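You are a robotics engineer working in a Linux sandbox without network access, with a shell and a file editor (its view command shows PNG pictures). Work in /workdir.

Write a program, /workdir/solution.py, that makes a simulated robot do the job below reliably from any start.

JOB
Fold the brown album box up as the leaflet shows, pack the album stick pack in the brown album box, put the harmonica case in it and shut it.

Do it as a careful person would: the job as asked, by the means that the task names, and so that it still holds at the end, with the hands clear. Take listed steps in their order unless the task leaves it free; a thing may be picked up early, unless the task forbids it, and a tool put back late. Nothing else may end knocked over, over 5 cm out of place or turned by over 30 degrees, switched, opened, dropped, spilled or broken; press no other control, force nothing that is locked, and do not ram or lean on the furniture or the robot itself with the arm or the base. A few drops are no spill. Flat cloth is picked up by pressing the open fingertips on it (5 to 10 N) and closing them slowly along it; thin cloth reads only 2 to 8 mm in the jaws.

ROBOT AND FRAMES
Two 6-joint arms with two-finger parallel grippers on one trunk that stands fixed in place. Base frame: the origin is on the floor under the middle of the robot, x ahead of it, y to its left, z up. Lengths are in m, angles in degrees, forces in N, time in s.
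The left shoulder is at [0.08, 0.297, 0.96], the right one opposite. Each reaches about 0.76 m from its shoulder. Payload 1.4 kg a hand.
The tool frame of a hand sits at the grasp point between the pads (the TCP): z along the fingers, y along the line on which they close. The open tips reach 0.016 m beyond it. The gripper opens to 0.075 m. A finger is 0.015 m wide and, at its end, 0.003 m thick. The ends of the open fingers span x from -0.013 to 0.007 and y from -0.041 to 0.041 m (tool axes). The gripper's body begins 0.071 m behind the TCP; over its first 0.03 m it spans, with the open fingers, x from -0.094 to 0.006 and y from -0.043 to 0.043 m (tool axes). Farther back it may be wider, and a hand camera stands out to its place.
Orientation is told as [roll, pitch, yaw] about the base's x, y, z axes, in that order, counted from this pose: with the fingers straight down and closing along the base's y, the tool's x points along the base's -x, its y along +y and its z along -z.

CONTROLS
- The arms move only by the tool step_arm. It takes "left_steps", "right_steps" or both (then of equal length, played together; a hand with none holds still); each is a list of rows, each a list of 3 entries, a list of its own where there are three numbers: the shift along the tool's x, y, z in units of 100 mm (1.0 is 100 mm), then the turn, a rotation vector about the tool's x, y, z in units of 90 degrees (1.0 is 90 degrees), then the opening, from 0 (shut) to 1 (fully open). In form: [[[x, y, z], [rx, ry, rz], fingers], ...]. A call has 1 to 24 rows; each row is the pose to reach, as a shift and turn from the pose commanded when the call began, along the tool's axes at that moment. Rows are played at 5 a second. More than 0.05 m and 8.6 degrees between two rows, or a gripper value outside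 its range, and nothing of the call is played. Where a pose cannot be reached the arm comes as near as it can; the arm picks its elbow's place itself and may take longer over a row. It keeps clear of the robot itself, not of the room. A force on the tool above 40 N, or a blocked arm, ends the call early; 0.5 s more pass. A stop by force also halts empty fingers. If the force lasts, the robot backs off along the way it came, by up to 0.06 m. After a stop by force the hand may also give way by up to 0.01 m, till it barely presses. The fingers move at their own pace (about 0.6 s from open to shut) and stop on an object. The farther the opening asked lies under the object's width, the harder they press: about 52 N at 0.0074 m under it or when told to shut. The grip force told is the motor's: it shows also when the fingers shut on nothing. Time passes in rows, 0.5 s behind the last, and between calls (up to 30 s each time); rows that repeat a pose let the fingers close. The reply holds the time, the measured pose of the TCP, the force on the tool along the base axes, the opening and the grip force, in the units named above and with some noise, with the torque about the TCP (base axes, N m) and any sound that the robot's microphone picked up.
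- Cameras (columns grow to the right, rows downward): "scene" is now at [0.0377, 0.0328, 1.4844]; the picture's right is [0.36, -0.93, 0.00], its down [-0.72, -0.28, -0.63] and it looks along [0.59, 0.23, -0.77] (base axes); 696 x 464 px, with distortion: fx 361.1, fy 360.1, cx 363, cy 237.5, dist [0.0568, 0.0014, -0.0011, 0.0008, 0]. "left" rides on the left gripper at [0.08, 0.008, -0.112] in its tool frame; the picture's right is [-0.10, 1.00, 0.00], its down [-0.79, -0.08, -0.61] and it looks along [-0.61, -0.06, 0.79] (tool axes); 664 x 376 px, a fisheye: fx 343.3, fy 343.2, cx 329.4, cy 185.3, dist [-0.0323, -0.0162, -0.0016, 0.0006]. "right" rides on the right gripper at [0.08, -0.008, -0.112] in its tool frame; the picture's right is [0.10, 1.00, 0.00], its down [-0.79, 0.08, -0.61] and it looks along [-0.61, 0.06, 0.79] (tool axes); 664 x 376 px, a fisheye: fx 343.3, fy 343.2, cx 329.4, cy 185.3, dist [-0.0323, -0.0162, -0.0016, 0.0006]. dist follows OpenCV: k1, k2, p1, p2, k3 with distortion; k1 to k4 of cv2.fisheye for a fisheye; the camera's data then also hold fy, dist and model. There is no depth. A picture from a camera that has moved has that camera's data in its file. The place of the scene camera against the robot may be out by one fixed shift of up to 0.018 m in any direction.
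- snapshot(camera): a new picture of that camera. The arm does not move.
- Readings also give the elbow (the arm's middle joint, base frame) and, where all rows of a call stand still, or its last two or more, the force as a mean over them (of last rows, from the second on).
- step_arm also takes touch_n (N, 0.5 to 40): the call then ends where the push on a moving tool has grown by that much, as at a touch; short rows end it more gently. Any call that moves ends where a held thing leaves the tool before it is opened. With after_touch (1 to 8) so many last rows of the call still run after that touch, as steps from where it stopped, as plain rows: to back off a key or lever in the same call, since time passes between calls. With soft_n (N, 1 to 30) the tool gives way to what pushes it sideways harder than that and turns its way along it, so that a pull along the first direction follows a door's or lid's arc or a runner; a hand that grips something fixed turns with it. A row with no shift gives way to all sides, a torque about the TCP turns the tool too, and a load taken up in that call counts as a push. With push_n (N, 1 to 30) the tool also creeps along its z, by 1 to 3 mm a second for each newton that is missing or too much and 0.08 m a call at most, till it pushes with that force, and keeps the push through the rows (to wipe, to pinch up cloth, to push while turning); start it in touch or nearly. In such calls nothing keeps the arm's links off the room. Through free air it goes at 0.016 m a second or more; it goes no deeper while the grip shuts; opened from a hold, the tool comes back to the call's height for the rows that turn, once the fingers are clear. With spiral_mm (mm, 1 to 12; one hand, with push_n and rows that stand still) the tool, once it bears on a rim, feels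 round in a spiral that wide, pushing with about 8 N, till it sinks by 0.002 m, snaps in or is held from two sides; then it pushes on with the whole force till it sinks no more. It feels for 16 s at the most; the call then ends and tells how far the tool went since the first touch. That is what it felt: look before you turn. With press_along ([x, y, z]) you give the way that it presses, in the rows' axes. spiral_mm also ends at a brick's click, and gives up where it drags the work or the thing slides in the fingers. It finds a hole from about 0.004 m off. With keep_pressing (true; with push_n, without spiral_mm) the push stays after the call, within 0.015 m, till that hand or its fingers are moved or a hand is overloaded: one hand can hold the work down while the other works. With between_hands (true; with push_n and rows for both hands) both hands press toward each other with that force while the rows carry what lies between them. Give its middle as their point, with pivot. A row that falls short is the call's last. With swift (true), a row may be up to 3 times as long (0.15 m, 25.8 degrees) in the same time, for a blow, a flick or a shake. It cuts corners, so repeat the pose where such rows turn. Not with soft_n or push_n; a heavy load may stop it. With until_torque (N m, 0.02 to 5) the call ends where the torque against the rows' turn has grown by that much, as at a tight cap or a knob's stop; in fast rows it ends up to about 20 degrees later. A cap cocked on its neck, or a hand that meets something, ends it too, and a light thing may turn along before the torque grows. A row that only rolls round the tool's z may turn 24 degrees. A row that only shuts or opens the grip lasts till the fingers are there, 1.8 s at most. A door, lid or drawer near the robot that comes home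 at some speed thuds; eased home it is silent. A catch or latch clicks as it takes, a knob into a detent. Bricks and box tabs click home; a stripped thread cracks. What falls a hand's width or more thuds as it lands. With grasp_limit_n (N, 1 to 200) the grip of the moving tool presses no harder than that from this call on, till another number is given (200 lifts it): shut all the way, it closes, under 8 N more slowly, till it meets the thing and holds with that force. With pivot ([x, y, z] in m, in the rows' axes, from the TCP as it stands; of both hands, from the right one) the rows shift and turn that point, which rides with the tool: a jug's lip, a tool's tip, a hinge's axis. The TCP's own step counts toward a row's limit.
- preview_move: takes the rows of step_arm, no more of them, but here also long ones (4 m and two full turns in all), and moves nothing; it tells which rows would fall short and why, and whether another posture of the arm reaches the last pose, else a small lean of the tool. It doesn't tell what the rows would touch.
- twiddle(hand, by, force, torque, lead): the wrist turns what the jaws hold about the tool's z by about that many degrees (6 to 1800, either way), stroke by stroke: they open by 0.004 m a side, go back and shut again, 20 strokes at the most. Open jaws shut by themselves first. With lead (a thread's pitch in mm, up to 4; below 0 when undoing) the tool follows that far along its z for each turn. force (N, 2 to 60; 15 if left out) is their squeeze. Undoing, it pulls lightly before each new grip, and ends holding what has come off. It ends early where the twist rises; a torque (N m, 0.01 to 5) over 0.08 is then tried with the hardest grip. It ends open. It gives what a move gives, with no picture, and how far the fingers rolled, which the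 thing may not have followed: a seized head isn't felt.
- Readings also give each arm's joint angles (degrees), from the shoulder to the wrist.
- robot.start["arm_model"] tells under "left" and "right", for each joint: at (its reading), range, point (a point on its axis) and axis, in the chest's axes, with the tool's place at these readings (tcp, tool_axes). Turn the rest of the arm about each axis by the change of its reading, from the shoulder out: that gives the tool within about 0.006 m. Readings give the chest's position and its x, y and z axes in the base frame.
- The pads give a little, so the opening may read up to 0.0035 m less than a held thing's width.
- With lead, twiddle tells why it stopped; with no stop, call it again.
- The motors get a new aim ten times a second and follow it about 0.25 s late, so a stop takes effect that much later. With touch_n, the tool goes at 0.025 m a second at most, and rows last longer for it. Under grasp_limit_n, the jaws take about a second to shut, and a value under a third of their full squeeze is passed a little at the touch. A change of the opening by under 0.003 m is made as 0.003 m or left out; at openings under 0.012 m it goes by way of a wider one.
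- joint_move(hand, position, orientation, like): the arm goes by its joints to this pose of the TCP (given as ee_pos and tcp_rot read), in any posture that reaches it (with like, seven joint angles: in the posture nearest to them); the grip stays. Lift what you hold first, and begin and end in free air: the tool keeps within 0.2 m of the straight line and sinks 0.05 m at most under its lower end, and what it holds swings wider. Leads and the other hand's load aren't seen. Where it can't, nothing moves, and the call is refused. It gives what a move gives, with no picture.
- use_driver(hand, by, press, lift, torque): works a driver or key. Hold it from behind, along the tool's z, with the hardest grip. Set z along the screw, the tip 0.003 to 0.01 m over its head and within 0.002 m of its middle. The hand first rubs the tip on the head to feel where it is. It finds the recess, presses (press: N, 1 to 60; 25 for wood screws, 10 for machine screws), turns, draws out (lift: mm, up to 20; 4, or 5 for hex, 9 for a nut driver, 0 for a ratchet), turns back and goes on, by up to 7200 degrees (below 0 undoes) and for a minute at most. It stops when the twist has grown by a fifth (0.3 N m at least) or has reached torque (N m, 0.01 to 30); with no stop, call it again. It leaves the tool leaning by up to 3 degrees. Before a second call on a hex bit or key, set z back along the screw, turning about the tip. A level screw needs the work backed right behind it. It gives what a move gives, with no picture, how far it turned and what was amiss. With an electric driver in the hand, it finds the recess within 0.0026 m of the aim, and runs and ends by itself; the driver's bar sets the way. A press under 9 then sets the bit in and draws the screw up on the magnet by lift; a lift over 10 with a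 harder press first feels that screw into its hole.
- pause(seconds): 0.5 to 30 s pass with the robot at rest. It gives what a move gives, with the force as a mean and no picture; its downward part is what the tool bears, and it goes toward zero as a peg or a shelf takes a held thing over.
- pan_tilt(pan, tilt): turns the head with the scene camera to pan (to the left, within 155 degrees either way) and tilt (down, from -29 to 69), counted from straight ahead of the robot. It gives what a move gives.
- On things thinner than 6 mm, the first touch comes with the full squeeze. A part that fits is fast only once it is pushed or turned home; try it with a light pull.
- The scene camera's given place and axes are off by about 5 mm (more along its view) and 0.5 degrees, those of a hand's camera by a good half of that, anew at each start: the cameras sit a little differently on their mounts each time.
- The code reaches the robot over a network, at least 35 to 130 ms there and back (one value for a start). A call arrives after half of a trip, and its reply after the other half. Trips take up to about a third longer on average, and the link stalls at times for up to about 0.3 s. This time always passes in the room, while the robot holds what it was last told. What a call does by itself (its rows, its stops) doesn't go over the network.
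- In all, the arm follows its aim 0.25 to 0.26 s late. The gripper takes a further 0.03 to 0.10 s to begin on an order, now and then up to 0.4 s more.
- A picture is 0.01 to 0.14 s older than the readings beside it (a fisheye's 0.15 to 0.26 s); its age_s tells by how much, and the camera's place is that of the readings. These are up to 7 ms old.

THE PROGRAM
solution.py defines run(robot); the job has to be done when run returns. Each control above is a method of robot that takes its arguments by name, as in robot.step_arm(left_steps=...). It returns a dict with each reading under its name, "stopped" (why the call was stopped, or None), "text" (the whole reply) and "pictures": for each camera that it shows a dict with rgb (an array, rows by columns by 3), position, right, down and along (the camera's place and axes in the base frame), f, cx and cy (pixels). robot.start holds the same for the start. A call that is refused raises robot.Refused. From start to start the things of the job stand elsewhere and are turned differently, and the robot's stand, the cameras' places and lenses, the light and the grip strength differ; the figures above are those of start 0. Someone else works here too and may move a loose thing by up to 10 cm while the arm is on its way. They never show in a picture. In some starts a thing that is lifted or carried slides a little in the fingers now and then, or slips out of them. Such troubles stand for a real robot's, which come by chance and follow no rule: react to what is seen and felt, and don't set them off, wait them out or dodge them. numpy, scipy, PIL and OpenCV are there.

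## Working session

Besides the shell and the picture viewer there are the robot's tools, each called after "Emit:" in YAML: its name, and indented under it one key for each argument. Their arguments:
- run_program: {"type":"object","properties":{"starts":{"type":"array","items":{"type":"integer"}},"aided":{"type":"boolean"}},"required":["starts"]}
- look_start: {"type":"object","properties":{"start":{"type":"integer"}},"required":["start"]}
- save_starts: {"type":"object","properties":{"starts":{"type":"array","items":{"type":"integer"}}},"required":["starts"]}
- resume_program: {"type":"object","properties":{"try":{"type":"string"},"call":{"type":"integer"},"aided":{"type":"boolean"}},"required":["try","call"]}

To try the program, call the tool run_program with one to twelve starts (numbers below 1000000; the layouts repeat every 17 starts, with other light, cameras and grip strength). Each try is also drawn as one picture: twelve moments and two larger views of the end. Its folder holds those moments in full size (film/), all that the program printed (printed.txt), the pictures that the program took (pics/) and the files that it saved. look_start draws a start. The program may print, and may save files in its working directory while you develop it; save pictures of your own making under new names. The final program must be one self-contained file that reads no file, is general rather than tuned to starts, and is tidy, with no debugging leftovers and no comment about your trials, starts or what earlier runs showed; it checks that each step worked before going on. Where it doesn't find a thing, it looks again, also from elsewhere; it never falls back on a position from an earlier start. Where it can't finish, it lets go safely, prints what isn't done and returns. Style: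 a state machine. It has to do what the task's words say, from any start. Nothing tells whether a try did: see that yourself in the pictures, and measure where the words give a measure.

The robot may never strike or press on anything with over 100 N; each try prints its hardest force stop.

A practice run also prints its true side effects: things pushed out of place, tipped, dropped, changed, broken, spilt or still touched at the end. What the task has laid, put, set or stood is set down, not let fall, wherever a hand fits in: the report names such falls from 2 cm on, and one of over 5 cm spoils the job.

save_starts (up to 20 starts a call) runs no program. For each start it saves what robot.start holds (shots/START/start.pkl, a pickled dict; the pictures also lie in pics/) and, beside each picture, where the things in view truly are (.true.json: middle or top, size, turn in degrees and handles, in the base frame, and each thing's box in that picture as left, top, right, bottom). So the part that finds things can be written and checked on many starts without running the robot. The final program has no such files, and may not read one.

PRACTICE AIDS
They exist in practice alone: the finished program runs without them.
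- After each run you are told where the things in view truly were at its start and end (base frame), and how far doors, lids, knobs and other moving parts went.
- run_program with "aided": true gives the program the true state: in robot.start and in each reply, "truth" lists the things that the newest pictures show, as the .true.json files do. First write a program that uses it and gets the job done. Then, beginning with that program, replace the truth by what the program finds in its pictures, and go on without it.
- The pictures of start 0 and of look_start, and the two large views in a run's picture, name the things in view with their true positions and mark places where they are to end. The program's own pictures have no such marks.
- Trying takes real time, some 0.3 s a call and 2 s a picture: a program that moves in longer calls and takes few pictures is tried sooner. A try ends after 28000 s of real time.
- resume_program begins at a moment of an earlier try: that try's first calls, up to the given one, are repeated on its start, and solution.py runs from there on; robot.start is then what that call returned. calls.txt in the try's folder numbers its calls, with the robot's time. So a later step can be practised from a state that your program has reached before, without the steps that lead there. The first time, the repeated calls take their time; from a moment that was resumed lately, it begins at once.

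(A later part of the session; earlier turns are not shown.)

```bash
cd /workdir/runs; cat $(ls -d * | tail -1)/log.txt
```

```text
270 start B[-16.  35.] A[ 1. 35.] th -1 w 17 g 6 back=9 front=90 inner=60 beL=89 feL=90 sL=90 beR=89 feR=90 wR=1 sR=91 top=97 box(374,198,27,z1,t0)
271 squeeze B[-14.  37.] A[ 0. 37.] th -2 w 15 g 60 back=10 front=90 inner=70 beL=89 feL=90 sL=89 beR=89 feR=90 wR=1 sR=91 top=91 box(374,199,27,z2,t1)
272 down B[-25.  35.] A[ 1. 34.] th -2 w 26 g 0 back=9 front=88 inner=53 beL=89 feL=90 sL=89 lid=-1 beR=89 feR=90 wR=1 sR=91 top=90 box(374,200,28,z1,t0)
273 squeeze B[-17.  34.] A[-2. 33.] th -2 w 15 g 56 back=9 front=90 inner=73 beL=89 feL=90 sL=89 lid=-1 beR=89 feR=90 wR=1 sR=91 top=88 box(374,201,28,z1,t0)
274 down B[-26.  11.] A[-0. 10.] th -1 w 26 g 1 back=9 front=89 inner=63 beL=89 feL=90 sL=90 lid=-1 beR=89 feR=90 wR=1 sR=91 top=96 box(374,200,28,z1,t0)
275 squeeze B[-10.  11.] A[-1. 11.] th -1 w 9 g 38 back=9 front=90 inner=110 beL=89 feL=90 sL=88 lid=-1 beR=89 feR=90 wR=1 sR=91 top=70 box(373,201,27,z0,t0)
276 down B[-14.   6.] A[6. 6.] th 1 w 20 g 0 back=9 front=90 inner=109 beL=89 feL=90 sL=88 lid=-1 beR=89 feR=90 wR=1 sR=91 top=70 box(373,201,27,z1,t0)
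277 squeeze B[-10.   7.] A[-2.  7.] th -1 w 8 g 60 back=9 front=90 inner=112 beL=89 feL=90 sL=88 lid=-1 beR=89 feR=90 wR=1 sR=91 top=69 box(374,201,27,z1,t0)
time: 488.2
left_ee_pos: [0.4448, 0.2706, 0.7914]
left_tcp_rot: [4.3, -17.3, -62.8]
left_contact_force: [-0.7, 0.6, 0.4]
left_mean force: [-0.23, 0.41, -0.51]
left_wrist_torque: [-0.05, -0.01, 0.06]
left_gripper_width: 0.0019
left_grip_force: 60.0
left_joint angles: [4.4, 30.5, 0.0, 110.5, 26.1, 77.7, -56.3]
left_elbow: [0.213, 0.288, 1.188]
right_ee_pos: [0.3993, 0.1312, 0.7655]
right_tcp_rot: [1.3, -24.1, 25.7]
right_contact_force: [2.3, 5.6, 2.9]
right_mean force: [0.92, 2.31, 2.31]
right_wrist_torque: [-0.35, 0.45, -0.26]
right_gripper_width: 0.0083
right_grip_force: 60.1
right_joint angles: [52.8, 62.7, 0.0, 59.1, 36.0, 99.5, 24.9]
right_elbow: [0.2139, -0.0969, 1.081]
right joints allow a turn about the tool's z of: [90.0, -140.0]
chest position: [0.0001, -0.0001, 0.96]
chest axes: [[1.0, 0.0, 0.0001], [0.0, 1.0, 0.0], [-0.0001, 0.0, 1.0]]
head pan, tilt: [7.3, 57.4]
stops so far: 2, the hardest at 40 N
278 opened B[-29.  11.] A[11. 11.] th -1 w 40 g 0 back=9 front=88 inner=83 beL=89 feL=89 sL=88 lid=-1 beR=89 feR=90 wR=1 sR=91 top=70 box(374,200,27,z1,t0)
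279 up B[-25. 130.] A[ 14. 130.] th -0 w 40 g 0 back=8 front=52 inner=61 beL=89 feL=85 sL=86 lid=-2 beR=89 feR=90 wR=1 sR=90 top=54 box(374,194,27,z3,t2)
CHECKPOINT front 284 back=8 front=52 inner=61 beL=89 feL=85 sL=86 lid=-2 beR=89 feR=90 wR=1 sR=84 top=54 box(374,194,27,z0,t0)
back=8 front=52 inner=61 beL=89 feL=85 sL=86 lid=-2 beR=89 wR=1 top=54 box(374,194,27,z0,t0)
```

```bash
cd /workdir/dev; python3 - <<'E'
import pickle,json
d=pickle.load(open('scans/10.pkl','rb'))
print(type(d), d.keys() if isinstance(d,dict) else len(d))
import glob
f=sorted(glob.glob('/workdir/shots/10/pics/*scene.true.json')+glob.glob('/workdir/shots/*/pics/*scene.true.json'))[0]; print(f)
t=json.load(open(f)); t=t['things'] if isinstance(t,dict) else t
for x in t:
    if any(k in x['name'] for k in ('inner','top','front wall')) or x['name']=='brown album box': print(x)
E
python3 mont.py 031 2 1.3 '*_right' '*_left'; ls ../runs/031*/pics
```

```text
<class 'dict'> dict_keys(['start', 'views', 'truth'])
/workdir/shots/0/pics/000_scene.true.json
{'name': 'brown album box', 'centre': [0.436, 0.229, 0.741], 'size': [0.193, 0.163, 0.003], 'yaw': 41.0, 'tilt': 0, 'foot_top_z': [0.74, 0.743], 'box': [303, 247, 395, 337]}
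{'name': 'brown album box front wall', 'centre': [0.505, 0.149, 0.741], 'moves': 'turns', 'axis': [-0.76, -0.65, 0.0], 'pivot': [0.489, 0.167, 0.741], 'now': -0.0, 'shut_open': [90.0, 0.0], 'box': [366, 242, 416, 313]}
{'name': 'brown album box wall top', 'centre': [0.524, 0.128, 0.741], 'moves': 'turns', 'axis': [-0.76, -0.65, 0.0], 'pivot': [0.521, 0.13, 0.741], 'now': -0.0, 'shut_open': [90.0, 0.0], 'box': [385, 242, 418, 305]}
328_right.json
328_right.png
329_left.json
329_left.png
335_scene.json
335_scene.png
```

View /tmp/m.png

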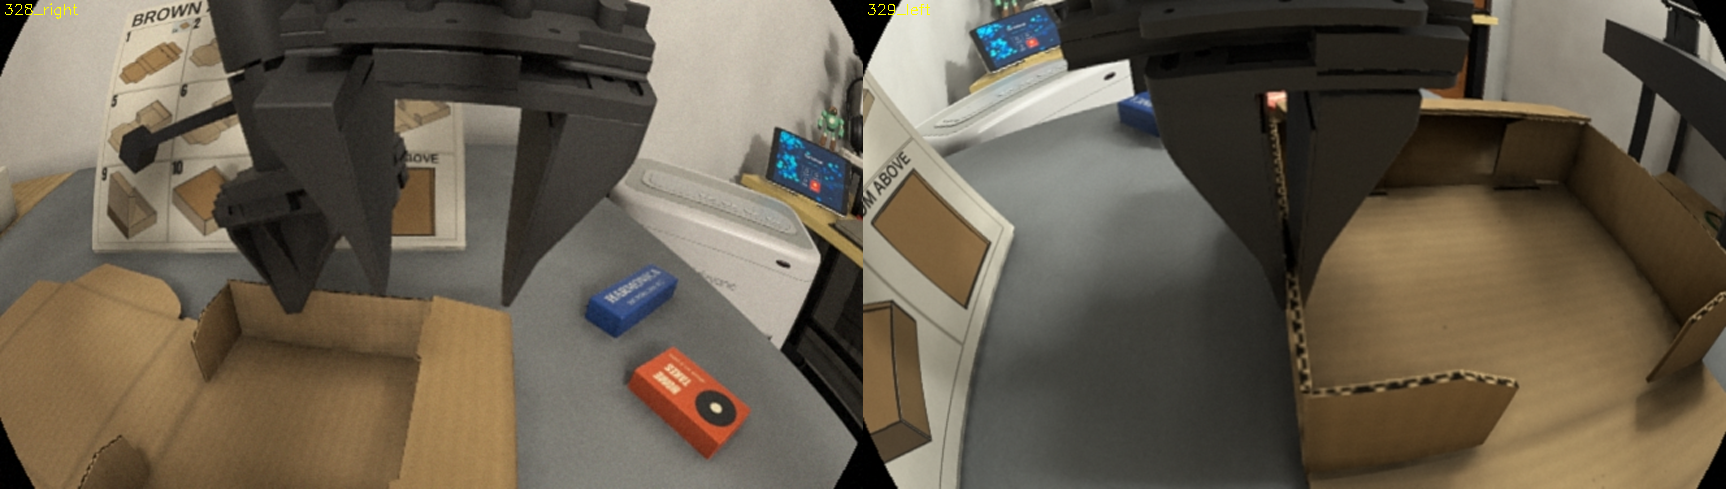

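```bash
cd /workdir/dev; cat > r2.py <<'E'
def run(robot):
    rig, b = restore(robot, BLOB); L, R = rig.arms['left'], rig.arms['right']; rig.n = 270
    R.command = R.read(); L.command = L.read(); mirror(rig, True)
    grip = Straddle(b.frames(), 'front', 0, -1, 25); CUR.update(rig=rig, arm=R, crease='front', grip=grip); rep('start')
    here = grip.measure(R.here().at); grip.origin = grip.origin + grip.out * (here[0] + 3.5 + 2.3) / 1000
    for lim, push in ((10, 18), (14, 24), (7, 15)):
        h = 19; gap = 26
        R.glide(grip.pose((3 - gap / 2, 30), 0, 0, gap), grip.pose((3 - gap / 2, h), 0, 0, gap, press=2), dwell=2, speed=0.03, grasp_limit_n=200); rep('down')
        last = grip.pose((-3.2, h), 0, 0, 9, squeeze=9, press=2)
        R.glide(last, dwell=5, speed=0.03); rep('squeeze')
        R.glide(last, dwell=3, grasp_limit_n=lim); rep('light')
        for k in (0.4, 0.6, 0.8, 1.0, 1.0):
            nxt = grip.pose((-3.2, h - 8 * k), 0, 0, 9, squeeze=9, press=push * k)
            R.glide(nxt, start=last, dwell=1); last = nxt; rep('push %.0f' % (push * k))
        R.glide(grip.pose((-3.2, h - 8), 0, 0, 9, squeeze=9, press=2), start=last)
        R.glide(grip.pose((-8, 14), 0, 0, 26), dwell=3, grasp_limit_n=200); rep('opened')
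        T = things(rig.reply['truth'])
        if T['wall top']['now'] + T['inner wall']['now'] > 172: break
    R.glide(grip.pose((-6, 12), 0, 0, 40), dwell=3); rep('opened')
    R.glide(grip.pose((-6, 130), 0, 0, 40)); rep('up')
    h = L.here(); L.glide(h.but(width=0.04, push=0 * EZ), dwell=3); L.glide(h.but(width=0.04, push=0 * EZ, at=h.at + EZ * 0.08)); mirror(rig, True); R.glide(Pose([0.3, -0.15, 0.92], ori(30), 0.075), speed=0.15)
    save(rig, 'front')
E
./mk.sh xp.py f1.py f1t.py st.py r2.py
```

```text
(no output)
```

Emit:
resume_program:
  try: "029_start13"
  call: 270
  aided: true

```text
start 13: the program ran to its end; ended at 526 s after 35 calls; force stops 0; side effects: none; picture: runs/032_start13/film.png
truly, at the start (base frame, m): brown album box middle [0.414, 0.234, 0.741], turned 37.0 degrees; album stick pack middle [0.547, 0.004, 0.749], turned 61.0 degrees; brown album box inside top [0.413, 0.235, 0.743], turned 37.0 degrees; harmonica case middle [0.652, 0.072, 0.751], turned -22.0 degrees; brown album box back wall middle [0.35, 0.318, 0.741], turned to -0.0 degrees (shut 90.0, open 0.0); brown album box left back ear middle [0.254, 0.244, 0.741], turned to 0.0 degrees (shut 90.0, open 0.0); brown album box left side middle [0.318, 0.16, 0.741], turned to 0.0 degrees (shut 90.0, open 0.0); brown album box lid middle [0.289, 0.399, 0.741], turned to 0.0 degrees (shut 90.0, open 0.0); brown album box left lid wing middle [0.199, 0.334, 0.741], turned to 0.0 degrees (shut 90.0, open 0.0); brown album box right back ear middle [0.446, 0.391, 0.741], turned to 0.0 degrees (shut 90.0, open 0.0); brown album box right side middle [0.511, 0.307, 0.741], turned to 0.0 degrees (shut 90.0, open 0.0); brown album box right lid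 wing middle [0.375, 0.468, 0.741], turned to 0.0 degrees (shut 90.0, open 0.0); brown album box front wall middle [0.479, 0.149, 0.741], turned to -0.0 degrees (shut 90.0, open 0.0); brown album box left front ear middle [0.383, 0.075, 0.741], turned to -0.0 degrees (shut 90.0, open 0.0); brown album box lid flap middle [0.23, 0.475, 0.741], turned to 0.0 degrees (shut 90.0, open 0.0); brown album box wall top middle [0.496, 0.127, 0.741], turned to -0.0 degrees (shut 90.0, open 0.0)
truly, at the end (base frame, m): brown album box middle [0.373, 0.199, 0.741], turned 28.0 degrees; album stick pack middle [0.547, 0.004, 0.749], turned 61.0 degrees; brown album box inside top [0.372, 0.2, 0.743], turned 28.0 degrees; harmonica case middle [0.652, 0.072, 0.751], turned -22.0 degrees; brown album box right side middle [0.46, 0.245, 0.766], turned to 85.3 degrees (shut 90.0, open 0.0); brown album box right back ear middle [0.399, 0.301, 0.768], turned to 89.3 degrees (shut 90.0, open 0.0); brown album box back wall middle [0.324, 0.292, 0.745], turned to 8.0 degrees (shut 90.0, open 0.0); brown album box inner wall middle [0.413, 0.122, 0.792], turned to 62.4 degrees (shut 90.0, open 0.0); brown album box front wall middle [0.418, 0.113, 0.761], turned to 52.0 degrees (shut 90.0, open 0.0); brown album box wall top middle [0.425, 0.101, 0.784], turned to 53.5 degrees (shut 90.0, open 0.0); brown album box left back ear middle [0.274, 0.235, 0.768], turned to 89.3 degrees (shut 90.0, open 0.0); brown album box right lid wing middle [0.374, 0.436, 0.758], turned to 0.8 degrees (shut 90.0, open 0.0); brown album box left side middle [0.286, 0.153, 0.766], turned to 86.4 degrees (shut 90.0, open 0.0); brown album box lid middle [0.277, 0.381, 0.757], turned to -1.4 degrees (shut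 90.0, open 0.0); brown album box left front ear middle [0.35, 0.095, 0.768], turned to 85.2 degrees (shut 90.0, open 0.0); album box leaflet middle [0.584, 0.468, 0.873], turned -50.0 degrees
truly, parts that move: brown album box back wall turns from 90 (shut) to 0 (open) degrees: -0 at the start, -0 to 9.4 on the way, 8 at the end; brown album box left back ear turns from 90 (shut) to 0 (open) degrees: 0 at the start, 0 to 89.3 on the way, 89.3 at the end; brown album box left side turns from 90 (shut) to 0 (open) degrees: 0 at the start, 0 to 90 on the way, 86.4 at the end; brown album box lid turns from 90 (shut) to 0 (open) degrees: 0 at the start, -1.4 to 0 on the way, -1.4 at the end; brown album box left lid wing turns from 90 (shut) to 0 (open) degrees: 0 at the start, 0 to 0 on the way, 0 at the end; brown album box right back ear turns from 90 (shut) to 0 (open) degrees: 0 at the start, 0 to 89.4 on the way, 89.3 at the end; brown album box right side turns from 90 (shut) to 0 (open) degrees: 0 at the start, 0 to 91.7 on the way, 85.3 at the end; brown album box right lid wing turns from 90 (shut) to 0 (open) degrees: 0 at the start, 0 to 0.8 on the way, 0.8 at the end
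```

```bash
cd /workdir/runs; cat $(ls -d * | tail -1)/log.txt | sed 's/be[LR]=[0-9]* //g; s/wR=1 //; s/back=[0-9]* //; s/lid=-1 //'
```

```text
270 start B[-16.  35.] A[ 1. 35.] th -1 w 17 g 6 front=90 inner=60 feL=90 sL=90 sR=91 top=97 box(374,198,27,z1,t0)
271 down B[-29.  35.] A[-4. 34.] th -2 w 26 g 0 front=88 inner=46 feL=90 sL=90 sR=90 top=95 box(372,202,28,z1,t0)
272 squeeze B[-20.  34.] A[-5. 34.] th -2 w 15 g 43 front=89 inner=68 feL=90 sL=89 sR=91 top=92 box(373,202,28,z1,t0)
273 light B[-20.  34.] A[-5. 34.] th -2 w 16 g 13 front=89 inner=67 feL=90 sL=90 sR=91 top=94 box(373,202,27,z1,t0)
274 push 7 B[-21.  34.] A[-5. 33.] th -2 w 16 g 13 front=89 inner=67 feL=90 sL=90 sR=91 top=94 box(373,202,28,z1,t0)
275 push 11 B[-21.  33.] A[-5. 32.] th -2 w 16 g 13 front=89 inner=67 feL=90 sL=90 sR=91 top=94 box(373,202,28,z1,t0)
276 push 14 B[-21.  33.] A[-6. 32.] th -2 w 16 g 14 front=89 inner=67 feL=90 sL=90 sR=91 top=94 box(373,202,28,z1,t0)
277 push 18 B[-21.  32.] A[-5. 31.] th -2 w 16 g 13 front=89 inner=67 feL=90 sL=90 sR=91 top=94 box(373,202,28,z1,t0)
278 push 18 B[-21.  32.] A[-5. 31.] th -2 w 16 g 13 front=89 inner=67 feL=90 sL=90 sR=91 top=94 box(373,202,28,z1,t0)
280 opened B[-28.  33.] A[-3. 32.] th -2 w 26 g 0 front=88 inner=58 feL=90 sL=89 sR=91 top=88 box(373,202,28,z1,t0)
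281 down B[-29.  27.] A[-4. 26.] th -2 w 26 g 0 front=88 inner=58 feL=90 sL=89 sR=90 top=93 box(373,202,28,z0,t0)
282 squeeze B[-17.  28.] A[-5. 27.] th -3 w 12 g 58 front=90 inner=98 feL=90 sL=88 sR=90 top=73 box(373,202,27,z1,t0)
283 light B[-17.  28.] A[-5. 27.] th -3 w 12 g 15 front=89 inner=98 feL=90 sL=88 sR=90 top=73 box(373,202,27,z0,t0)
284 push 10 B[-18.  27.] A[-5. 27.] th -3 w 12 g 14 front=89 inner=99 feL=90 sL=88 sR=91 top=73 box(373,202,27,z1,t0)
285 push 14 B[-18.  26.] A[-6. 26.] th -3 w 12 g 14 front=89 inner=99 feL=90 sL=88 sR=91 top=73 box(373,202,27,z1,t0)
286 push 19 B[-18.  24.] A[-5. 24.] th -3 w 12 g 14 front=89 inner=99 feL=90 sL=88 sR=91 top=73 box(373,202,27,z1,t0)
  STOP 287 step_arm stopped in row 2 (right hand): the arm was blocked; the commanded pose is now the measured one
287 push 24 B[-20.  31.] A[-7. 30.] th -3 w 12 g 14 front=89 inner=99 feL=90 sL=88 sR=91 top=73 box(373,202,27,z0,t0)
  STOP 288 step_arm stopped in row 5 (right hand): the arm was blocked; the commanded pose is now the measured one
288 push 24 B[-20.  30.] A[-7. 29.] th -3 w 12 g 14 front=89 inner=100 feL=90 sL=88 sR=91 top=73 box(373,202,27,z0,t0)
290 opened B[-29.   7.] A[-3.  7.] th -0 w 27 g 1 front=88 inner=87 feL=90 sL=88 sR=90 top=77 box(373,202,27,z0,t0)
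291 down B[-28.   6.] A[-3.  6.] th -0 w 26 g 1 front=88 inner=84 feL=89 sL=88 sR=90 top=78 box(373,201,27,z1,t0)
292 squeeze B[-14.   7.] A[-6.  7.] th -0 w 9 g 38 front=90 inner=111 feL=90 sL=88 sR=90 top=69 box(372,203,27,z1,t0)
293 light B[-14.   7.] A[-5.  7.] th -1 w 9 g 38 front=90 inner=111 feL=90 sL=88 sR=90 top=69 box(372,202,27,z1,t0)
294 push 6 B[-14.   6.] A[-6.  6.] th -1 w 9 g 39 front=90 inner=111 feL=90 sL=88 sR=90 top=69 box(372,202,27,z1,t0)
295 push 9 B[-14.   5.] A[-6.  5.] th -1 w 9 g 38 front=90 inner=111 feL=90 sL=88 sR=90 top=69 box(372,202,28,z1,t0)
296 push 12 B[-15.   5.] A[-6.  5.] th -1 w 9 g 38 front=90 inner=111 feL=90 sL=88 sR=90 top=69 box(372,202,28,z1,t0)
297 push 15 B[-15.   4.] A[-6.  4.] th -1 w 9 g 38 front=90 inner=111 feL=90 sL=88 sR=90 top=69 box(372,202,28,z1,t0)
298 push 15 B[-15.   5.] A[-6.  4.] th -1 w 9 g 38 front=90 inner=111 feL=90 sL=88 sR=90 top=69 box(372,202,28,z1,t0)
300 opened B[-26.  12.] A[-0. 11.] th -1 w 26 g 1 front=88 inner=95 feL=90 sL=88 sR=92 top=70 box(373,202,28,z3,t1)
301 opened B[-32.   9.] A[7. 8.] th -1 w 40 g 0 front=88 inner=86 feL=89 sL=88 sR=90 top=69 box(373,202,28,z1,t0)
302 up B[-25. 113.] A[ 14. 113.] th 1 w 40 g 0 front=52 inner=62 feL=85 sL=86 sR=90 top=54 box(373,199,28,z2,t1)
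CHECKPOINT front 305 front=52 inner=62 feL=85 sL=86 sR=85 top=54 box(373,199,28,z0,t0)
```

```bash
cd /workdir/dev; cat > r2.py <<'E'
def run(robot):
    rig, b = restore(robot, BLOB); L, R = rig.arms['left'], rig.arms['right']; rig.n = 292
    R.command = R.read(); L.command = L.read(); R.opening = 0; mirror(rig, True)
    grip = Straddle(b.frames(), 'front', 0, -1, 25); CUR.update(rig=rig, arm=R, crease='front', grip=grip); rep('start')
    here = grip.measure(R.here().at); grip.origin = grip.origin + grip.out * (here[0] + 3.2) / 1000
    h = L.here(); L.glide(h.but(width=0.04, push=0 * EZ), dwell=3); L.glide(h.but(width=0.04, push=0 * EZ, at=h.at + EZ * 0.07)); rep('left off')
    P(inbox(b, L.here().at), inbox(b, R.here().at), L.here().R.T @ b.frames()[0][0])
    Rb = b.frames()[0][0]; RL = Rb @ rot(EY * 12) @ np.array([EY, EX, -EZ]).T
    top = W(b, 78, -78, 52)
    L.glide(Pose(top + EZ * 0.05, RL, 0), Pose(top + EZ * 0.008, RL, 0)); rep('over'); rig.view('left')
    last = None
    for f in (4, 10, 16, 22):
        nxt = Pose(top, RL, 0, push=-EZ * f); L.glide(nxt, start=last, dwell=2, speed=0.03); last = nxt; rep('press %d %s' % (f, inbox(b, L.here().at)))
    r = R.here().but(push=0 * EZ)
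    for gap in (9.5, 12.5, 16, 25):
        R.glide(r.but(width=gap / 1000), dwell=4); rep('gap %.0f' % gap)
    L.glide(Pose(top, RL, 0), Pose(top + EZ * 0.06, RL, 0), start=last); rep('left off')
    R.glide(grip.pose((-6, 12), 0, 0, 40), grip.pose((-6, 130), 0, 0, 40)); rep('up'); mirror(rig, True)
    save(rig, 'front')
E
./mk.sh xp.py f1.py f1t.py st.py r2.py; sed -n 21,26p ../runs/032*/calls.txt; wc -l ../runs/032*/calls.txt
```

```text
21 21.1 s joint_move
22 22.9 s step_arm
23 22.9 s snapshot
24 24.4 s step_arm
25 26.0 s step_arm
26 28.4 s step_arm
305 ../runs/032_start13/calls.txt
```

Emit:
resume_program:
  try: "032_start13"
  call: 292
  aided: true

```text
start 13: the program ran to its end; ended at 531 s after 14 calls; force stops 0; side effects: none; picture: runs/033_start13/film.png
truly, at the start (base frame, m): brown album box middle [0.414, 0.234, 0.741], turned 37.0 degrees; album stick pack middle [0.547, 0.004, 0.749], turned 61.0 degrees; brown album box inside top [0.413, 0.235, 0.743], turned 37.0 degrees; harmonica case middle [0.652, 0.072, 0.751], turned -22.0 degrees; brown album box back wall middle [0.35, 0.318, 0.741], turned to -0.0 degrees (shut 90.0, open 0.0); brown album box left back ear middle [0.254, 0.244, 0.741], turned to 0.0 degrees (shut 90.0, open 0.0); brown album box left side middle [0.318, 0.16, 0.741], turned to 0.0 degrees (shut 90.0, open 0.0); brown album box lid middle [0.289, 0.399, 0.741], turned to 0.0 degrees (shut 90.0, open 0.0); brown album box left lid wing middle [0.199, 0.334, 0.741], turned to 0.0 degrees (shut 90.0, open 0.0); brown album box right back ear middle [0.446, 0.391, 0.741], turned to 0.0 degrees (shut 90.0, open 0.0); brown album box right side middle [0.511, 0.307, 0.741], turned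 to 0.0 degrees (shut 90.0, open 0.0); brown album box right lid wing middle [0.375, 0.468, 0.741], turned to 0.0 degrees (shut 90.0, open 0.0); brown album box front wall middle [0.479, 0.149, 0.741], turned to -0.0 degrees (shut 90.0, open 0.0); brown album box left front ear middle [0.383, 0.075, 0.741], turned to -0.0 degrees (shut 90.0, open 0.0); brown album box lid flap middle [0.23, 0.475, 0.741], turned to 0.0 degrees (shut 90.0, open 0.0); brown album box wall top middle [0.496, 0.127, 0.741], turned to -0.0 degrees (shut 90.0, open 0.0)
truly, at the end (base frame, m): brown album box middle [0.374, 0.201, 0.741], turned 28.0 degrees; album stick pack middle [0.547, 0.004, 0.749], turned 61.0 degrees; brown album box inside top [0.373, 0.203, 0.743], turned 28.0 degrees; harmonica case middle [0.652, 0.072, 0.751], turned -22.0 degrees; brown album box wall top middle [0.41, 0.132, 0.791], turned to 85.6 degrees (shut 90.0, open 0.0); brown album box front wall middle [0.412, 0.129, 0.766], turned to 89.4 degrees (shut 90.0, open 0.0); brown album box inner wall middle [0.408, 0.135, 0.767], turned to 93.6 degrees (shut 90.0, open 0.0); brown album box right front ear middle [0.47, 0.163, 0.766], turned to 89.6 degrees (shut 90.0, open 0.0); brown album box left front ear middle [0.35, 0.101, 0.767], turned to 89.6 degrees (shut 90.0, open 0.0); brown album box right side middle [0.459, 0.246, 0.766], turned to 89.9 degrees (shut 90.0, open 0.0); brown album box left side middle [0.288, 0.156, 0.766], turned to 89.0 degrees (shut 90.0, open 0.0); brown album box right back ear middle [0.398, 0.303, 0.766], turned to 89.3 degrees (shut 90.0, open 0.0); brown album box left back ear middle [0.276, 0.239, 0.766], turned to 89.3 degrees (shut 90.0, open 0.0); brown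 album box back wall middle [0.324, 0.295, 0.745], turned to 8.6 degrees (shut 90.0, open 0.0); brown album box right lid wing middle [0.374, 0.438, 0.759], turned to 0.8 degrees (shut 90.0, open 0.0); brown album box lid middle [0.278, 0.384, 0.759], turned to -1.3 degrees (shut 90.0, open 0.0)
truly, parts that move: brown album box back wall turns from 90 (shut) to 0 (open) degrees: -0 at the start, -0 to 9.4 on the way, 8.6 at the end; brown album box left back ear turns from 90 (shut) to 0 (open) degrees: 0 at the start, 0 to 89.3 on the way, 89.3 at the end; brown album box left side turns from 90 (shut) to 0 (open) degrees: 0 at the start, 0 to 90 on the way, 89 at the end; brown album box lid turns from 90 (shut) to 0 (open) degrees: 0 at the start, -1.3 to 0 on the way, -1.3 at the end; brown album box left lid wing turns from 90 (shut) to 0 (open) degrees: 0 at the start, 0 to 0 on the way, 0 at the end; brown album box right back ear turns from 90 (shut) to 0 (open) degrees: 0 at the start, 0 to 89.4 on the way, 89.3 at the end; brown album box right side turns from 90 (shut) to 0 (open) degrees: 0 at the start, 0 to 90.8 on the way, 89.9 at the end; brown album box right lid wing turns from 90 (shut) to 0 (open) degrees: 0 at the start, 0 to 0.8 on the way, 0.8 at the end
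```

```bash
cd /workdir/runs; cat $(ls -d * | tail -1)/log.txt | sed 's/be[LR]=[0-9]* //g; s/wR=1 //; s/back=[0-9]* //; s/lid=-1 //'
```

```text
292 start B[-8.  7.] A[0. 7.] th -0 w 9 g 39 front=90 inner=111 feL=90 sL=88 sR=90 top=69 box(372,203,27,z1,t0)
  TEXT 294 left hand out of reach, approached as far as the arm can: row 3 (row 3: the arm would meet the other arm; short by 0.006 m and 0.0 degrees)
294 left off B[-7.  7.] A[2. 7.] th -0 w 9 g 38 front=90 inner=111 feL=90 sL=88 sR=90 top=69 box(372,202,27,z0,t0)
[96.9 28.5 65.9] [ -1.  -78.   10.4] [[-0.   1.  -0.2]
 [ 1.   0.   0. ]
 [ 0.  -0.2 -1. ]]
  TEXT 295 left hand out of reach, approached as far as the arm can: row 1 (row 1: the arm would meet the other arm; short by 0.015 m and 4.0 degrees)
295 over B[-7.  7.] A[2. 7.] th -0 w 9 g 38 front=90 inner=111 feL=90 sL=88 sR=90 top=69 box(372,202,28,z0,t0)
297 press 4 [ 79.2 -68.6  50.9] B[-5.  7.] A[3. 6.] th -0 w 9 g 39 front=90 inner=111 feL=90 sL=88 feR=90 sR=90 top=69 box(373,201,28,z0,t0)
298 press 10 [ 80.3 -69.9  49.7] B[-4.  7.] A[5. 6.] th -0 w 9 g 38 front=90 inner=111 feL=90 sL=88 feR=90 sR=90 top=69 box(374,201,28,z0,t0)
299 press 16 [ 79.9 -69.8  48.8] B[-4.  7.] A[5. 6.] th -0 w 9 g 38 front=90 inner=111 feL=90 sL=88 feR=90 sR=90 top=69 box(374,201,28,z1,t0)
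300 press 22 [ 79.7 -69.5  47.9] B[-4.  7.] A[5. 7.] th -0 w 9 g 38 front=90 inner=111 feL=90 sL=88 feR=90 sR=90 top=69 box(374,201,28,z1,t0)
  TEXT 301 heard: click, click
301 gap 10 B[-7.  6.] A[3. 6.] th -1 w 10 g 2 front=90 inner=95 feL=90 sL=89 feR=90 sR=90 top=85 box(373,200,28,z1,t0)
302 gap 12 B[-6.  6.] A[6. 6.] th -0 w 13 g 0 front=90 inner=95 feL=90 sL=89 feR=90 sR=90 top=86 box(373,200,28,z1,t0)
303 gap 16 B[-6.  6.] A[10.  6.] th -0 w 16 g 1 front=90 inner=94 feL=90 sL=89 feR=90 sR=90 top=86 box(373,200,28,z1,t0)
304 gap 25 B[-4.  6.] A[21.  6.] th 1 w 25 g 0 front=90 inner=94 feL=90 sL=89 feR=90 sR=90 top=86 box(374,200,28,z1,t0)
  TEXT 305 left hand out of reach, approached as far as the arm can: row 8 (row 8: the arm would meet the other arm; short by 0.009 m and 0.0 degrees)
305 left off B[-4.  6.] A[21.  7.] th 1 w 25 g 0 front=90 inner=94 feL=90 sL=89 feR=90 sR=90 top=86 box(374,200,28,z0,t0)
  TEXT 306 right hand out of reach, approached as far as the arm can: row 8 (row 8: the arm would meet the other arm; short by 0.016 m and 0.0 degrees)
306 up B[-13.  74.] A[26. 76.] th 2 w 40 g 0 front=89 inner=94 feL=90 sL=89 feR=90 sR=90 top=86 box(374,201,28,z0,t0)
CHECKPOINT front 306 front=89 inner=94 feL=90 sL=89 feR=90 sR=90 top=86 box(374,201,28,z0,t0)
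```

```bash
cd /workdir/dev; cat > r2.py <<'E'
def run(robot):
    rig, b = restore(robot, BLOB); L, R = rig.arms['left'], rig.arms['right']; rig.n = 292
    R.command = R.read(); L.command = L.read(); R.opening = 0; mirror(rig, True)
    grip = Straddle(b.frames(), 'front', 0, -1, 25); CUR.update(rig=rig, arm=R, crease='front', grip=grip); rep('start')
    here = grip.measure(R.here().at); grip.origin = grip.origin + grip.out * (here[0] + 3.2) / 1000
    def done():
        R.glide(r.but(width=0.02), dwell=3); rep('open'); T = things(rig.reply['truth'])
        return T['wall top']['now'] + T['inner wall']['now'] > 175 and T['wall top']['now'] > 80
    r = R.here().but(push=0 * EZ)
    for gaps, push in (((9.5, 12.5), 0), ((6, 9, 12), 0), ((7.5, 10.5), 10)):
        r = R.here().but(push=-EZ * push)
        R.glide(r.but(width=0.009, aim=0), dwell=5); rep('pinch')
        for gap in gaps:
            R.glide(r.but(width=gap / 1000), dwell=4); rep('gap %.1f %.1f' % (gap, R.width * 1e3))
        if done(): break
    R.glide(grip.pose((-6, 12), 0, 0, 40), grip.pose((-6, 130), 0, 0, 40)); rep('up'); mirror(rig, True)
E
./mk.sh xp.py f1.py f1t.py st.py r2.py
```

```text
(no output)
```

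Emit:
resume_program:
  try: "032_start13"
  call: 292
  aided: true

```text
start 13: the program ran to its end; ended at 531 s after 14 calls; force stops 0; side effects: merch box right side is still touched; picture: runs/034_start13/film.png
truly, at the start (base frame, m): brown album box middle [0.414, 0.234, 0.741], turned 37.0 degrees; album stick pack middle [0.547, 0.004, 0.749], turned 61.0 degrees; brown album box inside top [0.413, 0.235, 0.743], turned 37.0 degrees; harmonica case middle [0.652, 0.072, 0.751], turned -22.0 degrees; brown album box back wall middle [0.35, 0.318, 0.741], turned to -0.0 degrees (shut 90.0, open 0.0); brown album box left back ear middle [0.254, 0.244, 0.741], turned to 0.0 degrees (shut 90.0, open 0.0); brown album box left side middle [0.318, 0.16, 0.741], turned to 0.0 degrees (shut 90.0, open 0.0); brown album box lid middle [0.289, 0.399, 0.741], turned to 0.0 degrees (shut 90.0, open 0.0); brown album box left lid wing middle [0.199, 0.334, 0.741], turned to 0.0 degrees (shut 90.0, open 0.0); brown album box right back ear middle [0.446, 0.391, 0.741], turned to 0.0 degrees (shut 90.0, open 0.0); brown album box right side middle [0.511, 0.307, 0.741], turned to 0.0 degrees (shut 90.0, open 0.0); brown album box right lid wing middle [0.375, 0.468, 0.741], turned to 0.0 degrees (shut 90.0, open 0.0); brown album box front wall middle [0.479, 0.149, 0.741], turned to -0.0 degrees (shut 90.0, open 0.0); brown album box left front ear middle [0.383, 0.075, 0.741], turned to -0.0 degrees (shut 90.0, open 0.0); brown album box lid flap middle [0.23, 0.475, 0.741], turned to 0.0 degrees (shut 90.0, open 0.0); brown album box wall top middle [0.496, 0.127, 0.741], turned to -0.0 degrees (shut 90.0, open 0.0)
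truly, at the end (base frame, m): brown album box middle [0.373, 0.2, 0.741], turned 28.0 degrees; album stick pack middle [0.547, 0.004, 0.749], turned 61.0 degrees; brown album box inside top [0.372, 0.201, 0.743], turned 28.0 degrees; harmonica case middle [0.652, 0.072, 0.751], turned -22.0 degrees; brown album box right side middle [0.458, 0.244, 0.766], turned to 90.5 degrees (shut 90.0, open 0.0); brown album box right back ear middle [0.397, 0.301, 0.766], turned to 89.3 degrees (shut 90.0, open 0.0); brown album box wall top middle [0.41, 0.13, 0.791], turned to 78.8 degrees (shut 90.0, open 0.0); brown album box inner wall middle [0.408, 0.134, 0.768], turned to 100.2 degrees (shut 90.0, open 0.0); brown album box front wall middle [0.411, 0.127, 0.766], turned to 89.5 degrees (shut 90.0, open 0.0); brown album box right front ear middle [0.469, 0.161, 0.766], turned to 89.6 degrees (shut 90.0, open 0.0); brown album box back wall middle [0.324, 0.293, 0.745], turned to 8.7 degrees (shut 90.0, open 0.0); brown album box left front ear middle [0.35, 0.099, 0.767], turned to 89.6 degrees (shut 90.0, open 0.0); brown album box left side middle [0.287, 0.154, 0.766], turned to 88.7 degrees (shut 90.0, open 0.0); brown album box left back ear middle [0.275, 0.237, 0.767], turned to 89.3 degrees (shut 90.0, open 0.0); brown album box right lid wing middle [0.374, 0.436, 0.76], turned to 0.8 degrees (shut 90.0, open 0.0); brown album box lid middle [0.277, 0.382, 0.759], turned to -1.2 degrees (shut 90.0, open 0.0)
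truly, parts that move: brown album box back wall turns from 90 (shut) to 0 (open) degrees: -0 at the start, -0 to 8.8 on the way, 8.7 at the end; brown album box left back ear turns from 90 (shut) to 0 (open) degrees: 0 at the start, 0 to 89.3 on the way, 89.3 at the end; brown album box left side turns from 90 (shut) to 0 (open) degrees: 0 at the start, 0 to 88.8 on the way, 88.7 at the end; brown album box lid turns from 90 (shut) to 0 (open) degrees: 0 at the start, -1.2 to 0 on the way, -1.2 at the end; brown album box left lid wing turns from 90 (shut) to 0 (open) degrees: 0 at the start, 0 to 0 on the way, 0 at the end; brown album box right back ear turns from 90 (shut) to 0 (open) degrees: 0 at the start, 0 to 89.3 on the way, 89.3 at the end; brown album box right side turns from 90 (shut) to 0 (open) degrees: 0 at the start, 0 to 90.5 on the way, 90.5 at the end; brown album box right lid wing turns from 90 (shut) to 0 (open) degrees: 0 at the start, 0 to 0.8 on the way, 0.8 at the end
```

```bash
cd /workdir/runs; cat $(ls -d * | tail -1)/log.txt | sed 's/be[LR]=[0-9]* //g; s/wR=1 //; s/back=[0-9]* //; s/lid=-1 //'
```

```text
292 start B[-8.  7.] A[0. 7.] th -0 w 9 g 39 front=90 inner=111 feL=90 sL=88 feR=90 sR=90 top=69 box(372,203,27,z1,t0)
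293 pinch B[-9.  7.] A[-0.  7.] th -1 w 9 g 38 front=90 inner=111 feL=90 sL=88 feR=90 sR=90 top=69 box(372,203,28,z1,t0)
294 gap 9.5 10.6 B[-10.   7.] A[0. 6.] th -1 w 11 g 7 front=90 inner=109 feL=90 sL=88 feR=90 sR=90 top=70 box(373,202,28,z1,t0)
295 gap 12.5 13.4 B[-10.   6.] A[3. 6.] th -1 w 13 g 0 front=90 inner=108 feL=90 sL=88 feR=90 sR=90 top=70 box(373,202,28,z1,t0)
296 open B[-11.   6.] A[9. 6.] th -1 w 20 g 1 front=90 inner=108 feL=90 sL=88 feR=90 sR=90 top=70 box(373,202,28,z1,t0)
297 pinch B[-8.  7.] A[1. 6.] th -1 w 8 g 60 front=90 inner=110 feL=90 sL=88 feR=90 sR=90 top=71 box(373,202,28,z1,t0)
298 gap 6.0 8.6 B[-8.  7.] A[1. 6.] th -1 w 9 g 26 front=90 inner=109 feL=90 sL=88 feR=90 sR=90 top=71 box(373,202,28,z0,t0)
299 gap 9.0 9.0 B[-7.  7.] A[2. 6.] th -1 w 9 g 23 front=90 inner=110 feL=90 sL=88 feR=90 sR=90 top=71 box(373,200,28,z1,t0)
300 gap 12.0 12.2 B[-8.  7.] A[4. 6.] th -1 w 12 g 1 front=90 inner=106 feL=90 sL=88 feR=90 sR=90 top=73 box(373,200,28,z1,t0)
301 open B[-10.   6.] A[10.  6.] th -0 w 20 g 1 front=90 inner=104 feL=90 sL=88 feR=90 sR=90 top=75 box(373,201,28,z1,t0)
302 pinch B[-6.  5.] A[2. 5.] th -1 w 8 g 60 front=90 inner=103 feL=90 sL=89 feR=90 sR=90 top=78 box(373,200,28,z1,t0)
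303 gap 7.5 9.0 B[-6.  5.] A[3. 5.] th -1 w 9 g 16 front=90 inner=102 feL=90 sL=89 feR=90 sR=90 top=78 box(373,200,28,z1,t0)
304 gap 10.5 10.2 B[-6.  5.] A[4. 5.] th -1 w 10 g 2 front=90 inner=102 feL=90 sL=89 feR=90 sR=90 top=79 box(373,199,28,z0,t0)
305 open B[-3.  5.] A[17.  5.] th -0 w 20 g 0 front=90 inner=101 feL=90 sL=89 feR=90 sR=90 top=79 box(373,199,28,z1,t0)
306 up B[-13. 125.] A[ 27. 126.] th 2 w 40 g 0 front=90 inner=100 feL=90 sL=89 feR=90 sR=90 top=79 box(373,200,28,z0,t0)
```

```bash
cd /workdir/dev; python3 embed.py 033 front; python3 - <<'E'
s=open('f1.py').read()
s=s.replace("arm.glide(*way, start=last, dwell=2, grasp_limit_n=200); rep('  ironed d %.0f goal %.0f gap %.0f th %.0f' % (depth, goal, span - 3, tilt))",
"arm.glide(*way, start=last, dwell=2, grasp_limit_n=200); rep('  ironed d %.0f goal %.0f gap %.0f th %.0f' % (depth, goal, span - 3, tilt))\n    arm.rig.call('pause', seconds=6); rep('  kept')")
s=s.replace("        self.origin = offset + (R @ (*point, THICK / 2) + self.axis * along) / 1000\n        if crease == 'inner':\n            R, offset = (part[NAMES.index('front')] for part in frames)\n            self.origin = offset + (R @ (0, -133.8, THICK / 2) + self.axis * along) / 1000\n",
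"        self.origin = frames[1][0] + (frames[0][0] @ (*point, THICK / 2) + self.axis * along) / 1000\n")
s=s.replace("        R, offset = (part[NAMES.index(parent)] for part in frames)\n        self.out = unit(R @ (*out, 0) * (1, 1, 0))\n","        self.out = frames[0][0] @ (*out, 0)\n")
open('f1.py','w').write(s)
E
cat > r2.py <<'E'
def run(robot):
    rig, b = restore(robot, BLOB); L, R = rig.arms['left'], rig.arms['right']
    h = R.here(); R.glide(h.but(at=h.at + [0, -0.12, 0.05]), speed=0.15); park(rig, 'right')
    h = L.here(); L.glide(h.but(at=h.at + [0, 0, 0.08], width=0.075), speed=0.15)
    fold(rig, 'left', 'wing R', -15, 93)
    save(rig, 'wingR')
    fold(rig, 'left', 'flap', 35, 88)
    save(rig, 'flap')
    park(rig, 'left'); rig.view('scene'); P(tstate(rig.reply))
E
./mk.sh xp.py f1.py f1t.py st.py r2.py
```

```text
(no output)
```

Emit:
resume_program:
  try: "033_start13"
  call: 306
  aided: true

```text
start 13: the program crashed; ended at 532 s after 2 calls; force stops 0; side effects: none; picture: runs/035_start13/film.png
truly, at the start (base frame, m): brown album box middle [0.414, 0.234, 0.741], turned 37.0 degrees; album stick pack middle [0.547, 0.004, 0.749], turned 61.0 degrees; brown album box inside top [0.413, 0.235, 0.743], turned 37.0 degrees; harmonica case middle [0.652, 0.072, 0.751], turned -22.0 degrees; brown album box back wall middle [0.35, 0.318, 0.741], turned to -0.0 degrees (shut 90.0, open 0.0); brown album box left back ear middle [0.254, 0.244, 0.741], turned to 0.0 degrees (shut 90.0, open 0.0); brown album box left side middle [0.318, 0.16, 0.741], turned to 0.0 degrees (shut 90.0, open 0.0); brown album box lid middle [0.289, 0.399, 0.741], turned to 0.0 degrees (shut 90.0, open 0.0); brown album box left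 lid wing middle [0.199, 0.334, 0.741], turned to 0.0 degrees (shut 90.0, open 0.0); brown album box right back ear middle [0.446, 0.391, 0.741], turned to 0.0 degrees (shut 90.0, open 0.0); brown album box right side middle [0.511, 0.307, 0.741], turned to 0.0 degrees (shut 90.0, open 0.0); brown album box right lid wing middle [0.375, 0.468, 0.741], turned to 0.0 degrees (shut 90.0, open 0.0); brown album box front wall middle [0.479, 0.149, 0.741], turned to -0.0 degrees (shut 90.0, open 0.0); brown album box left front ear middle [0.383, 0.075, 0.741], turned to -0.0 degrees (shut 90.0, open 0.0); brown album box lid flap middle [0.23, 0.475, 0.741], turned to 0.0 degrees (shut 90.0, open 0.0); brown album box wall top middle [0.496, 0.127, 0.741], turned to -0.0 degrees (shut 90.0, open 0.0)
truly, at the end (base frame, m): brown album box middle [0.374, 0.201, 0.741], turned 28.0 degrees; album stick pack middle [0.547, 0.004, 0.749], turned 61.0 degrees; brown album box inside top [0.373, 0.203, 0.743], turned 28.0 degrees; harmonica case middle [0.652, 0.072, 0.751], turned -22.0 degrees; brown album box wall top middle [0.41, 0.132, 0.791], turned to 85.6 degrees (shut 90.0, open 0.0); brown album box front wall middle [0.412, 0.129, 0.766], turned to 89.4 degrees (shut 90.0, open 0.0); brown album box inner wall middle [0.408, 0.135, 0.767], turned to 93.6 degrees (shut 90.0, open 0.0); brown album box right front ear middle [0.47, 0.163, 0.766], turned to 89.6 degrees (shut 90.0, open 0.0); brown album box left front ear middle [0.35, 0.101, 0.767], turned to 89.6 degrees (shut 90.0, open 0.0); brown album box right side middle [0.459, 0.246, 0.766], turned to 89.9 degrees (shut 90.0, open 0.0); brown album box left side middle [0.288, 0.156, 0.766], turned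 to 89.0 degrees (shut 90.0, open 0.0); brown album box right back ear middle [0.398, 0.303, 0.766], turned to 89.3 degrees (shut 90.0, open 0.0); brown album box left back ear middle [0.276, 0.239, 0.766], turned to 89.3 degrees (shut 90.0, open 0.0); brown album box back wall middle [0.324, 0.295, 0.745], turned to 8.6 degrees (shut 90.0, open 0.0); brown album box right lid wing middle [0.374, 0.438, 0.759], turned to 0.8 degrees (shut 90.0, open 0.0); brown album box lid middle [0.278, 0.384, 0.759], turned to -1.3 degrees (shut 90.0, open 0.0)
truly, parts that move: brown album box back wall turns from 90 (shut) to 0 (open) degrees: -0 at the start, -0 to 8.8 on the way, 8.6 at the end; brown album box left back ear turns from 90 (shut) to 0 (open) degrees: 0 at the start, 0 to 89.3 on the way, 89.3 at the end; brown album box left side turns from 90 (shut) to 0 (open) degrees: 0 at the start, 0 to 89 on the way, 89 at the end; brown album box lid turns from 90 (shut) to 0 (open) degrees: 0 at the start, -1.3 to 0 on the way, -1.3 at the end; brown album box left lid wing turns from 90 (shut) to 0 (open) degrees: 0 at the start, 0 to 0 on the way, 0 at the end; brown album box right back ear turns from 90 (shut) to 0 (open) degrees: 0 at the start, 0 to 89.3 on the way, 89.3 at the end; brown album box right side turns from 90 (shut) to 0 (open) degrees: 0 at the start, 0 to 90.5 on the way, 89.9 at the end; brown album box right lid wing turns from 90 (shut) to 0 (open) degrees: 0 at the start, 0 to 0.8 on the way, 0.8 at the end
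Traceback (most recent call last):
  File "solution.py", line 1095, in run
    h = R.here(); R.glide(h.but(at=h.at + [0, -0.12, 0.05]), speed=0.15); park(rig, 'right')
                                                                          ~~~~^^^^^^^^^^^^^^
  File "solution.py", line 747, in park
    s = np.sign(ROOT[h][1]); rig.arms[h].jump(Pose(ROOT[h] + [0.16, 0.22 * s, 0.03], ori(50 * s), 0.075))
                             ~~~~~~~~~~~~~~~~^^^^^^^^^^^^^^^^^^^^^^^^^^^^^^^^^^^^^^^^^^^^^^^^^^^^^^^^^^^^
  File "solution.py", line 650, in jump
    self.rig.call("joint_move", hand=self.hand, position=p.tolist(), orientation=to_rpy(R).tolist())
    ~~~~~~~~~~~~~^^^^^^^^^^^^^^^^^^^^^^^^^^^^^^^^^^^^^^^^^^^^^^^^^^^^^^^^^^^^^^^^^^^^^^^^^^^^^^^^^^^
  File "solution.py", line 725, in _counted
    self.n = getattr(self, 'n', 0) + 1; r = _call(self, control, **k)
                                            ~~~~~^^^^^^^^^^^^^^^^^^^^
  File "solution.py", line 668, in call
    self.reply = {**self.reply, **getattr(self.robot, control)(**arguments)}
                                  ~~~~~~~~~~~~~~~~~~~~~~~~~~~~^^^^^^^^^^^^^
Refused: it found no way there; nothing moved
```

```bash
cd /workdir/runs; cat $(ls -d * | tail -1)/log.txt | cut -c1-170
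```

```text
  TEXT 307 right hand out of reach, approached as far as the arm can: row 1 (row 1: the arm would meet the other arm; short by 0.027 m and 1.0 degrees)
```

```bash
cd /workdir/dev; ls ../runs/035*/film; python3 mont.py 035 1 1.0 'film/11*'; cat > r2.py <<'E'
def run(robot):
    rig, b = restore(robot, BLOB); L, R = rig.arms['left'], rig.arms['right']
    h = L.here(); L.glide(h.but(at=h.at + [0.02, 0.1, 0.05], push=0 * EZ), speed=0.15)
    h = R.here(); R.glide(h.but(at=h.at + [0, -0.12, 0.05]), speed=0.15); park(rig, 'right')
    fold(rig, 'left', 'wing R', -15, 93)
    save(rig, 'wingR')
    fold(rig, 'left', 'flap', 35, 88)
    save(rig, 'flap')
    park(rig, 'left'); rig.view('scene'); P(tstate(rig.reply))
E
./mk.sh xp.py f1.py f1t.py st.py r2.py
```

```text
00_505s.png
01_505s.png
02_505s.png
03_532s.png
04_532s.png
05_532s.png
06_532s.png
07_532s.png
08_532s.png
09_532s.png
10_532s.png
11_532s.png
```

Emit:
resume_program:
  try: "033_start13"
  call: 306
  aided: true

```text
start 13: the program ran to its end; ended at 705 s after 137 calls; force stops 2, the hardest at 40 N; side effects: none; picture: runs/036_start13/film.png
truly, at the start (base frame, m): brown album box middle [0.414, 0.234, 0.741], turned 37.0 degrees; album stick pack middle [0.547, 0.004, 0.749], turned 61.0 degrees; brown album box inside top [0.413, 0.235, 0.743], turned 37.0 degrees; harmonica case middle [0.652, 0.072, 0.751], turned -22.0 degrees; brown album box back wall middle [0.35, 0.318, 0.741], turned to -0.0 degrees (shut 90.0, open 0.0); brown album box left back ear middle [0.254, 0.244, 0.741], turned to 0.0 degrees (shut 90.0, open 0.0); brown album box left side middle [0.318, 0.16, 0.741], turned to 0.0 degrees (shut 90.0, open 0.0); brown album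 box lid middle [0.289, 0.399, 0.741], turned to 0.0 degrees (shut 90.0, open 0.0); brown album box left lid wing middle [0.199, 0.334, 0.741], turned to 0.0 degrees (shut 90.0, open 0.0); brown album box right back ear middle [0.446, 0.391, 0.741], turned to 0.0 degrees (shut 90.0, open 0.0); brown album box right side middle [0.511, 0.307, 0.741], turned to 0.0 degrees (shut 90.0, open 0.0); brown album box right lid wing middle [0.375, 0.468, 0.741], turned to 0.0 degrees (shut 90.0, open 0.0); brown album box front wall middle [0.479, 0.149, 0.741], turned to -0.0 degrees (shut 90.0, open 0.0); brown album box left front ear middle [0.383, 0.075, 0.741], turned to -0.0 degrees (shut 90.0, open 0.0); brown album box lid flap middle [0.23, 0.475, 0.741], turned to 0.0 degrees (shut 90.0, open 0.0); brown album box wall top middle [0.496, 0.127, 0.741], turned to -0.0 degrees (shut 90.0, open 0.0)
truly, at the end (base frame, m): brown album box middle [0.304, 0.087, 0.741], turned 42.0 degrees; album stick pack middle [0.547, 0.004, 0.749], turned 61.0 degrees; brown album box inside top [0.303, 0.088, 0.743], turned 42.0 degrees; harmonica case middle [0.652, 0.072, 0.751], turned -22.0 degrees; brown album box right lid wing middle [0.246, 0.316, 0.759], turned to 10.7 degrees (shut 90.0, open 0.0); brown album box lid middle [0.166, 0.24, 0.755], turned to -1.8 degrees (shut 90.0, open 0.0); album box leaflet middle [0.584, 0.468, 0.873], turned -50.0 degrees; teal band t-shirt middle [0.112, 0.846, 0.776], its own corners (two of the hem, then the upper outer ends) [[0.053, 0.899, 0.745], [0.109, 0.853, 0.745], [0.077, 0.741, 0.745], [0.127, 0.939, 0.745]], the middle of its top edge [0.155, 0.77, 0.749], 21% lying open; brown album box right back ear middle [0.303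, 0.191, 0.766], turned to 89.3 degrees (shut 90.0, open 0.0); shirt basket middle [0.103, 0.841, 0.785], turned -135.0 degrees; brown album box back wall middle [0.233, 0.166, 0.745], turned to 7.4 degrees (shut 90.0, open 0.0)
truly, parts that move: brown album box back wall turns from 90 (shut) to 0 (open) degrees: -0 at the start, -0 to 8.6 on the way, 7.4 at the end; brown album box left back ear turns from 90 (shut) to 0 (open) degrees: 0 at the start, 0 to 89.3 on the way, 89.2 at the end; brown album box left side turns from 90 (shut) to 0 (open) degrees: 0 at the start, 0 to 89 on the way, 89 at the end; brown album box lid turns from 90 (shut) to 0 (open) degrees: 0 at the start, -2 to 0 on the way, -1.8 at the end; brown album box left lid wing turns from 90 (shut) to 0 (open) degrees: 0 at the start, 0 to 0.5 on the way, 0.5 at the end; brown album box right back ear turns from 90 (shut) to 0 (open) degrees: 0 at the start, 0 to 89.3 on the way, 89.3 at the end; brown album box right side turns from 90 (shut) to 0 (open) degrees: 0 at the start, 0 to 89.9 on the way, 89.7 at the end; brown album box right lid wing turns from 90 (shut) to 0 (open) degrees: 0 at the start, 0 to 38.7 on the way, 10.7 at the end
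```

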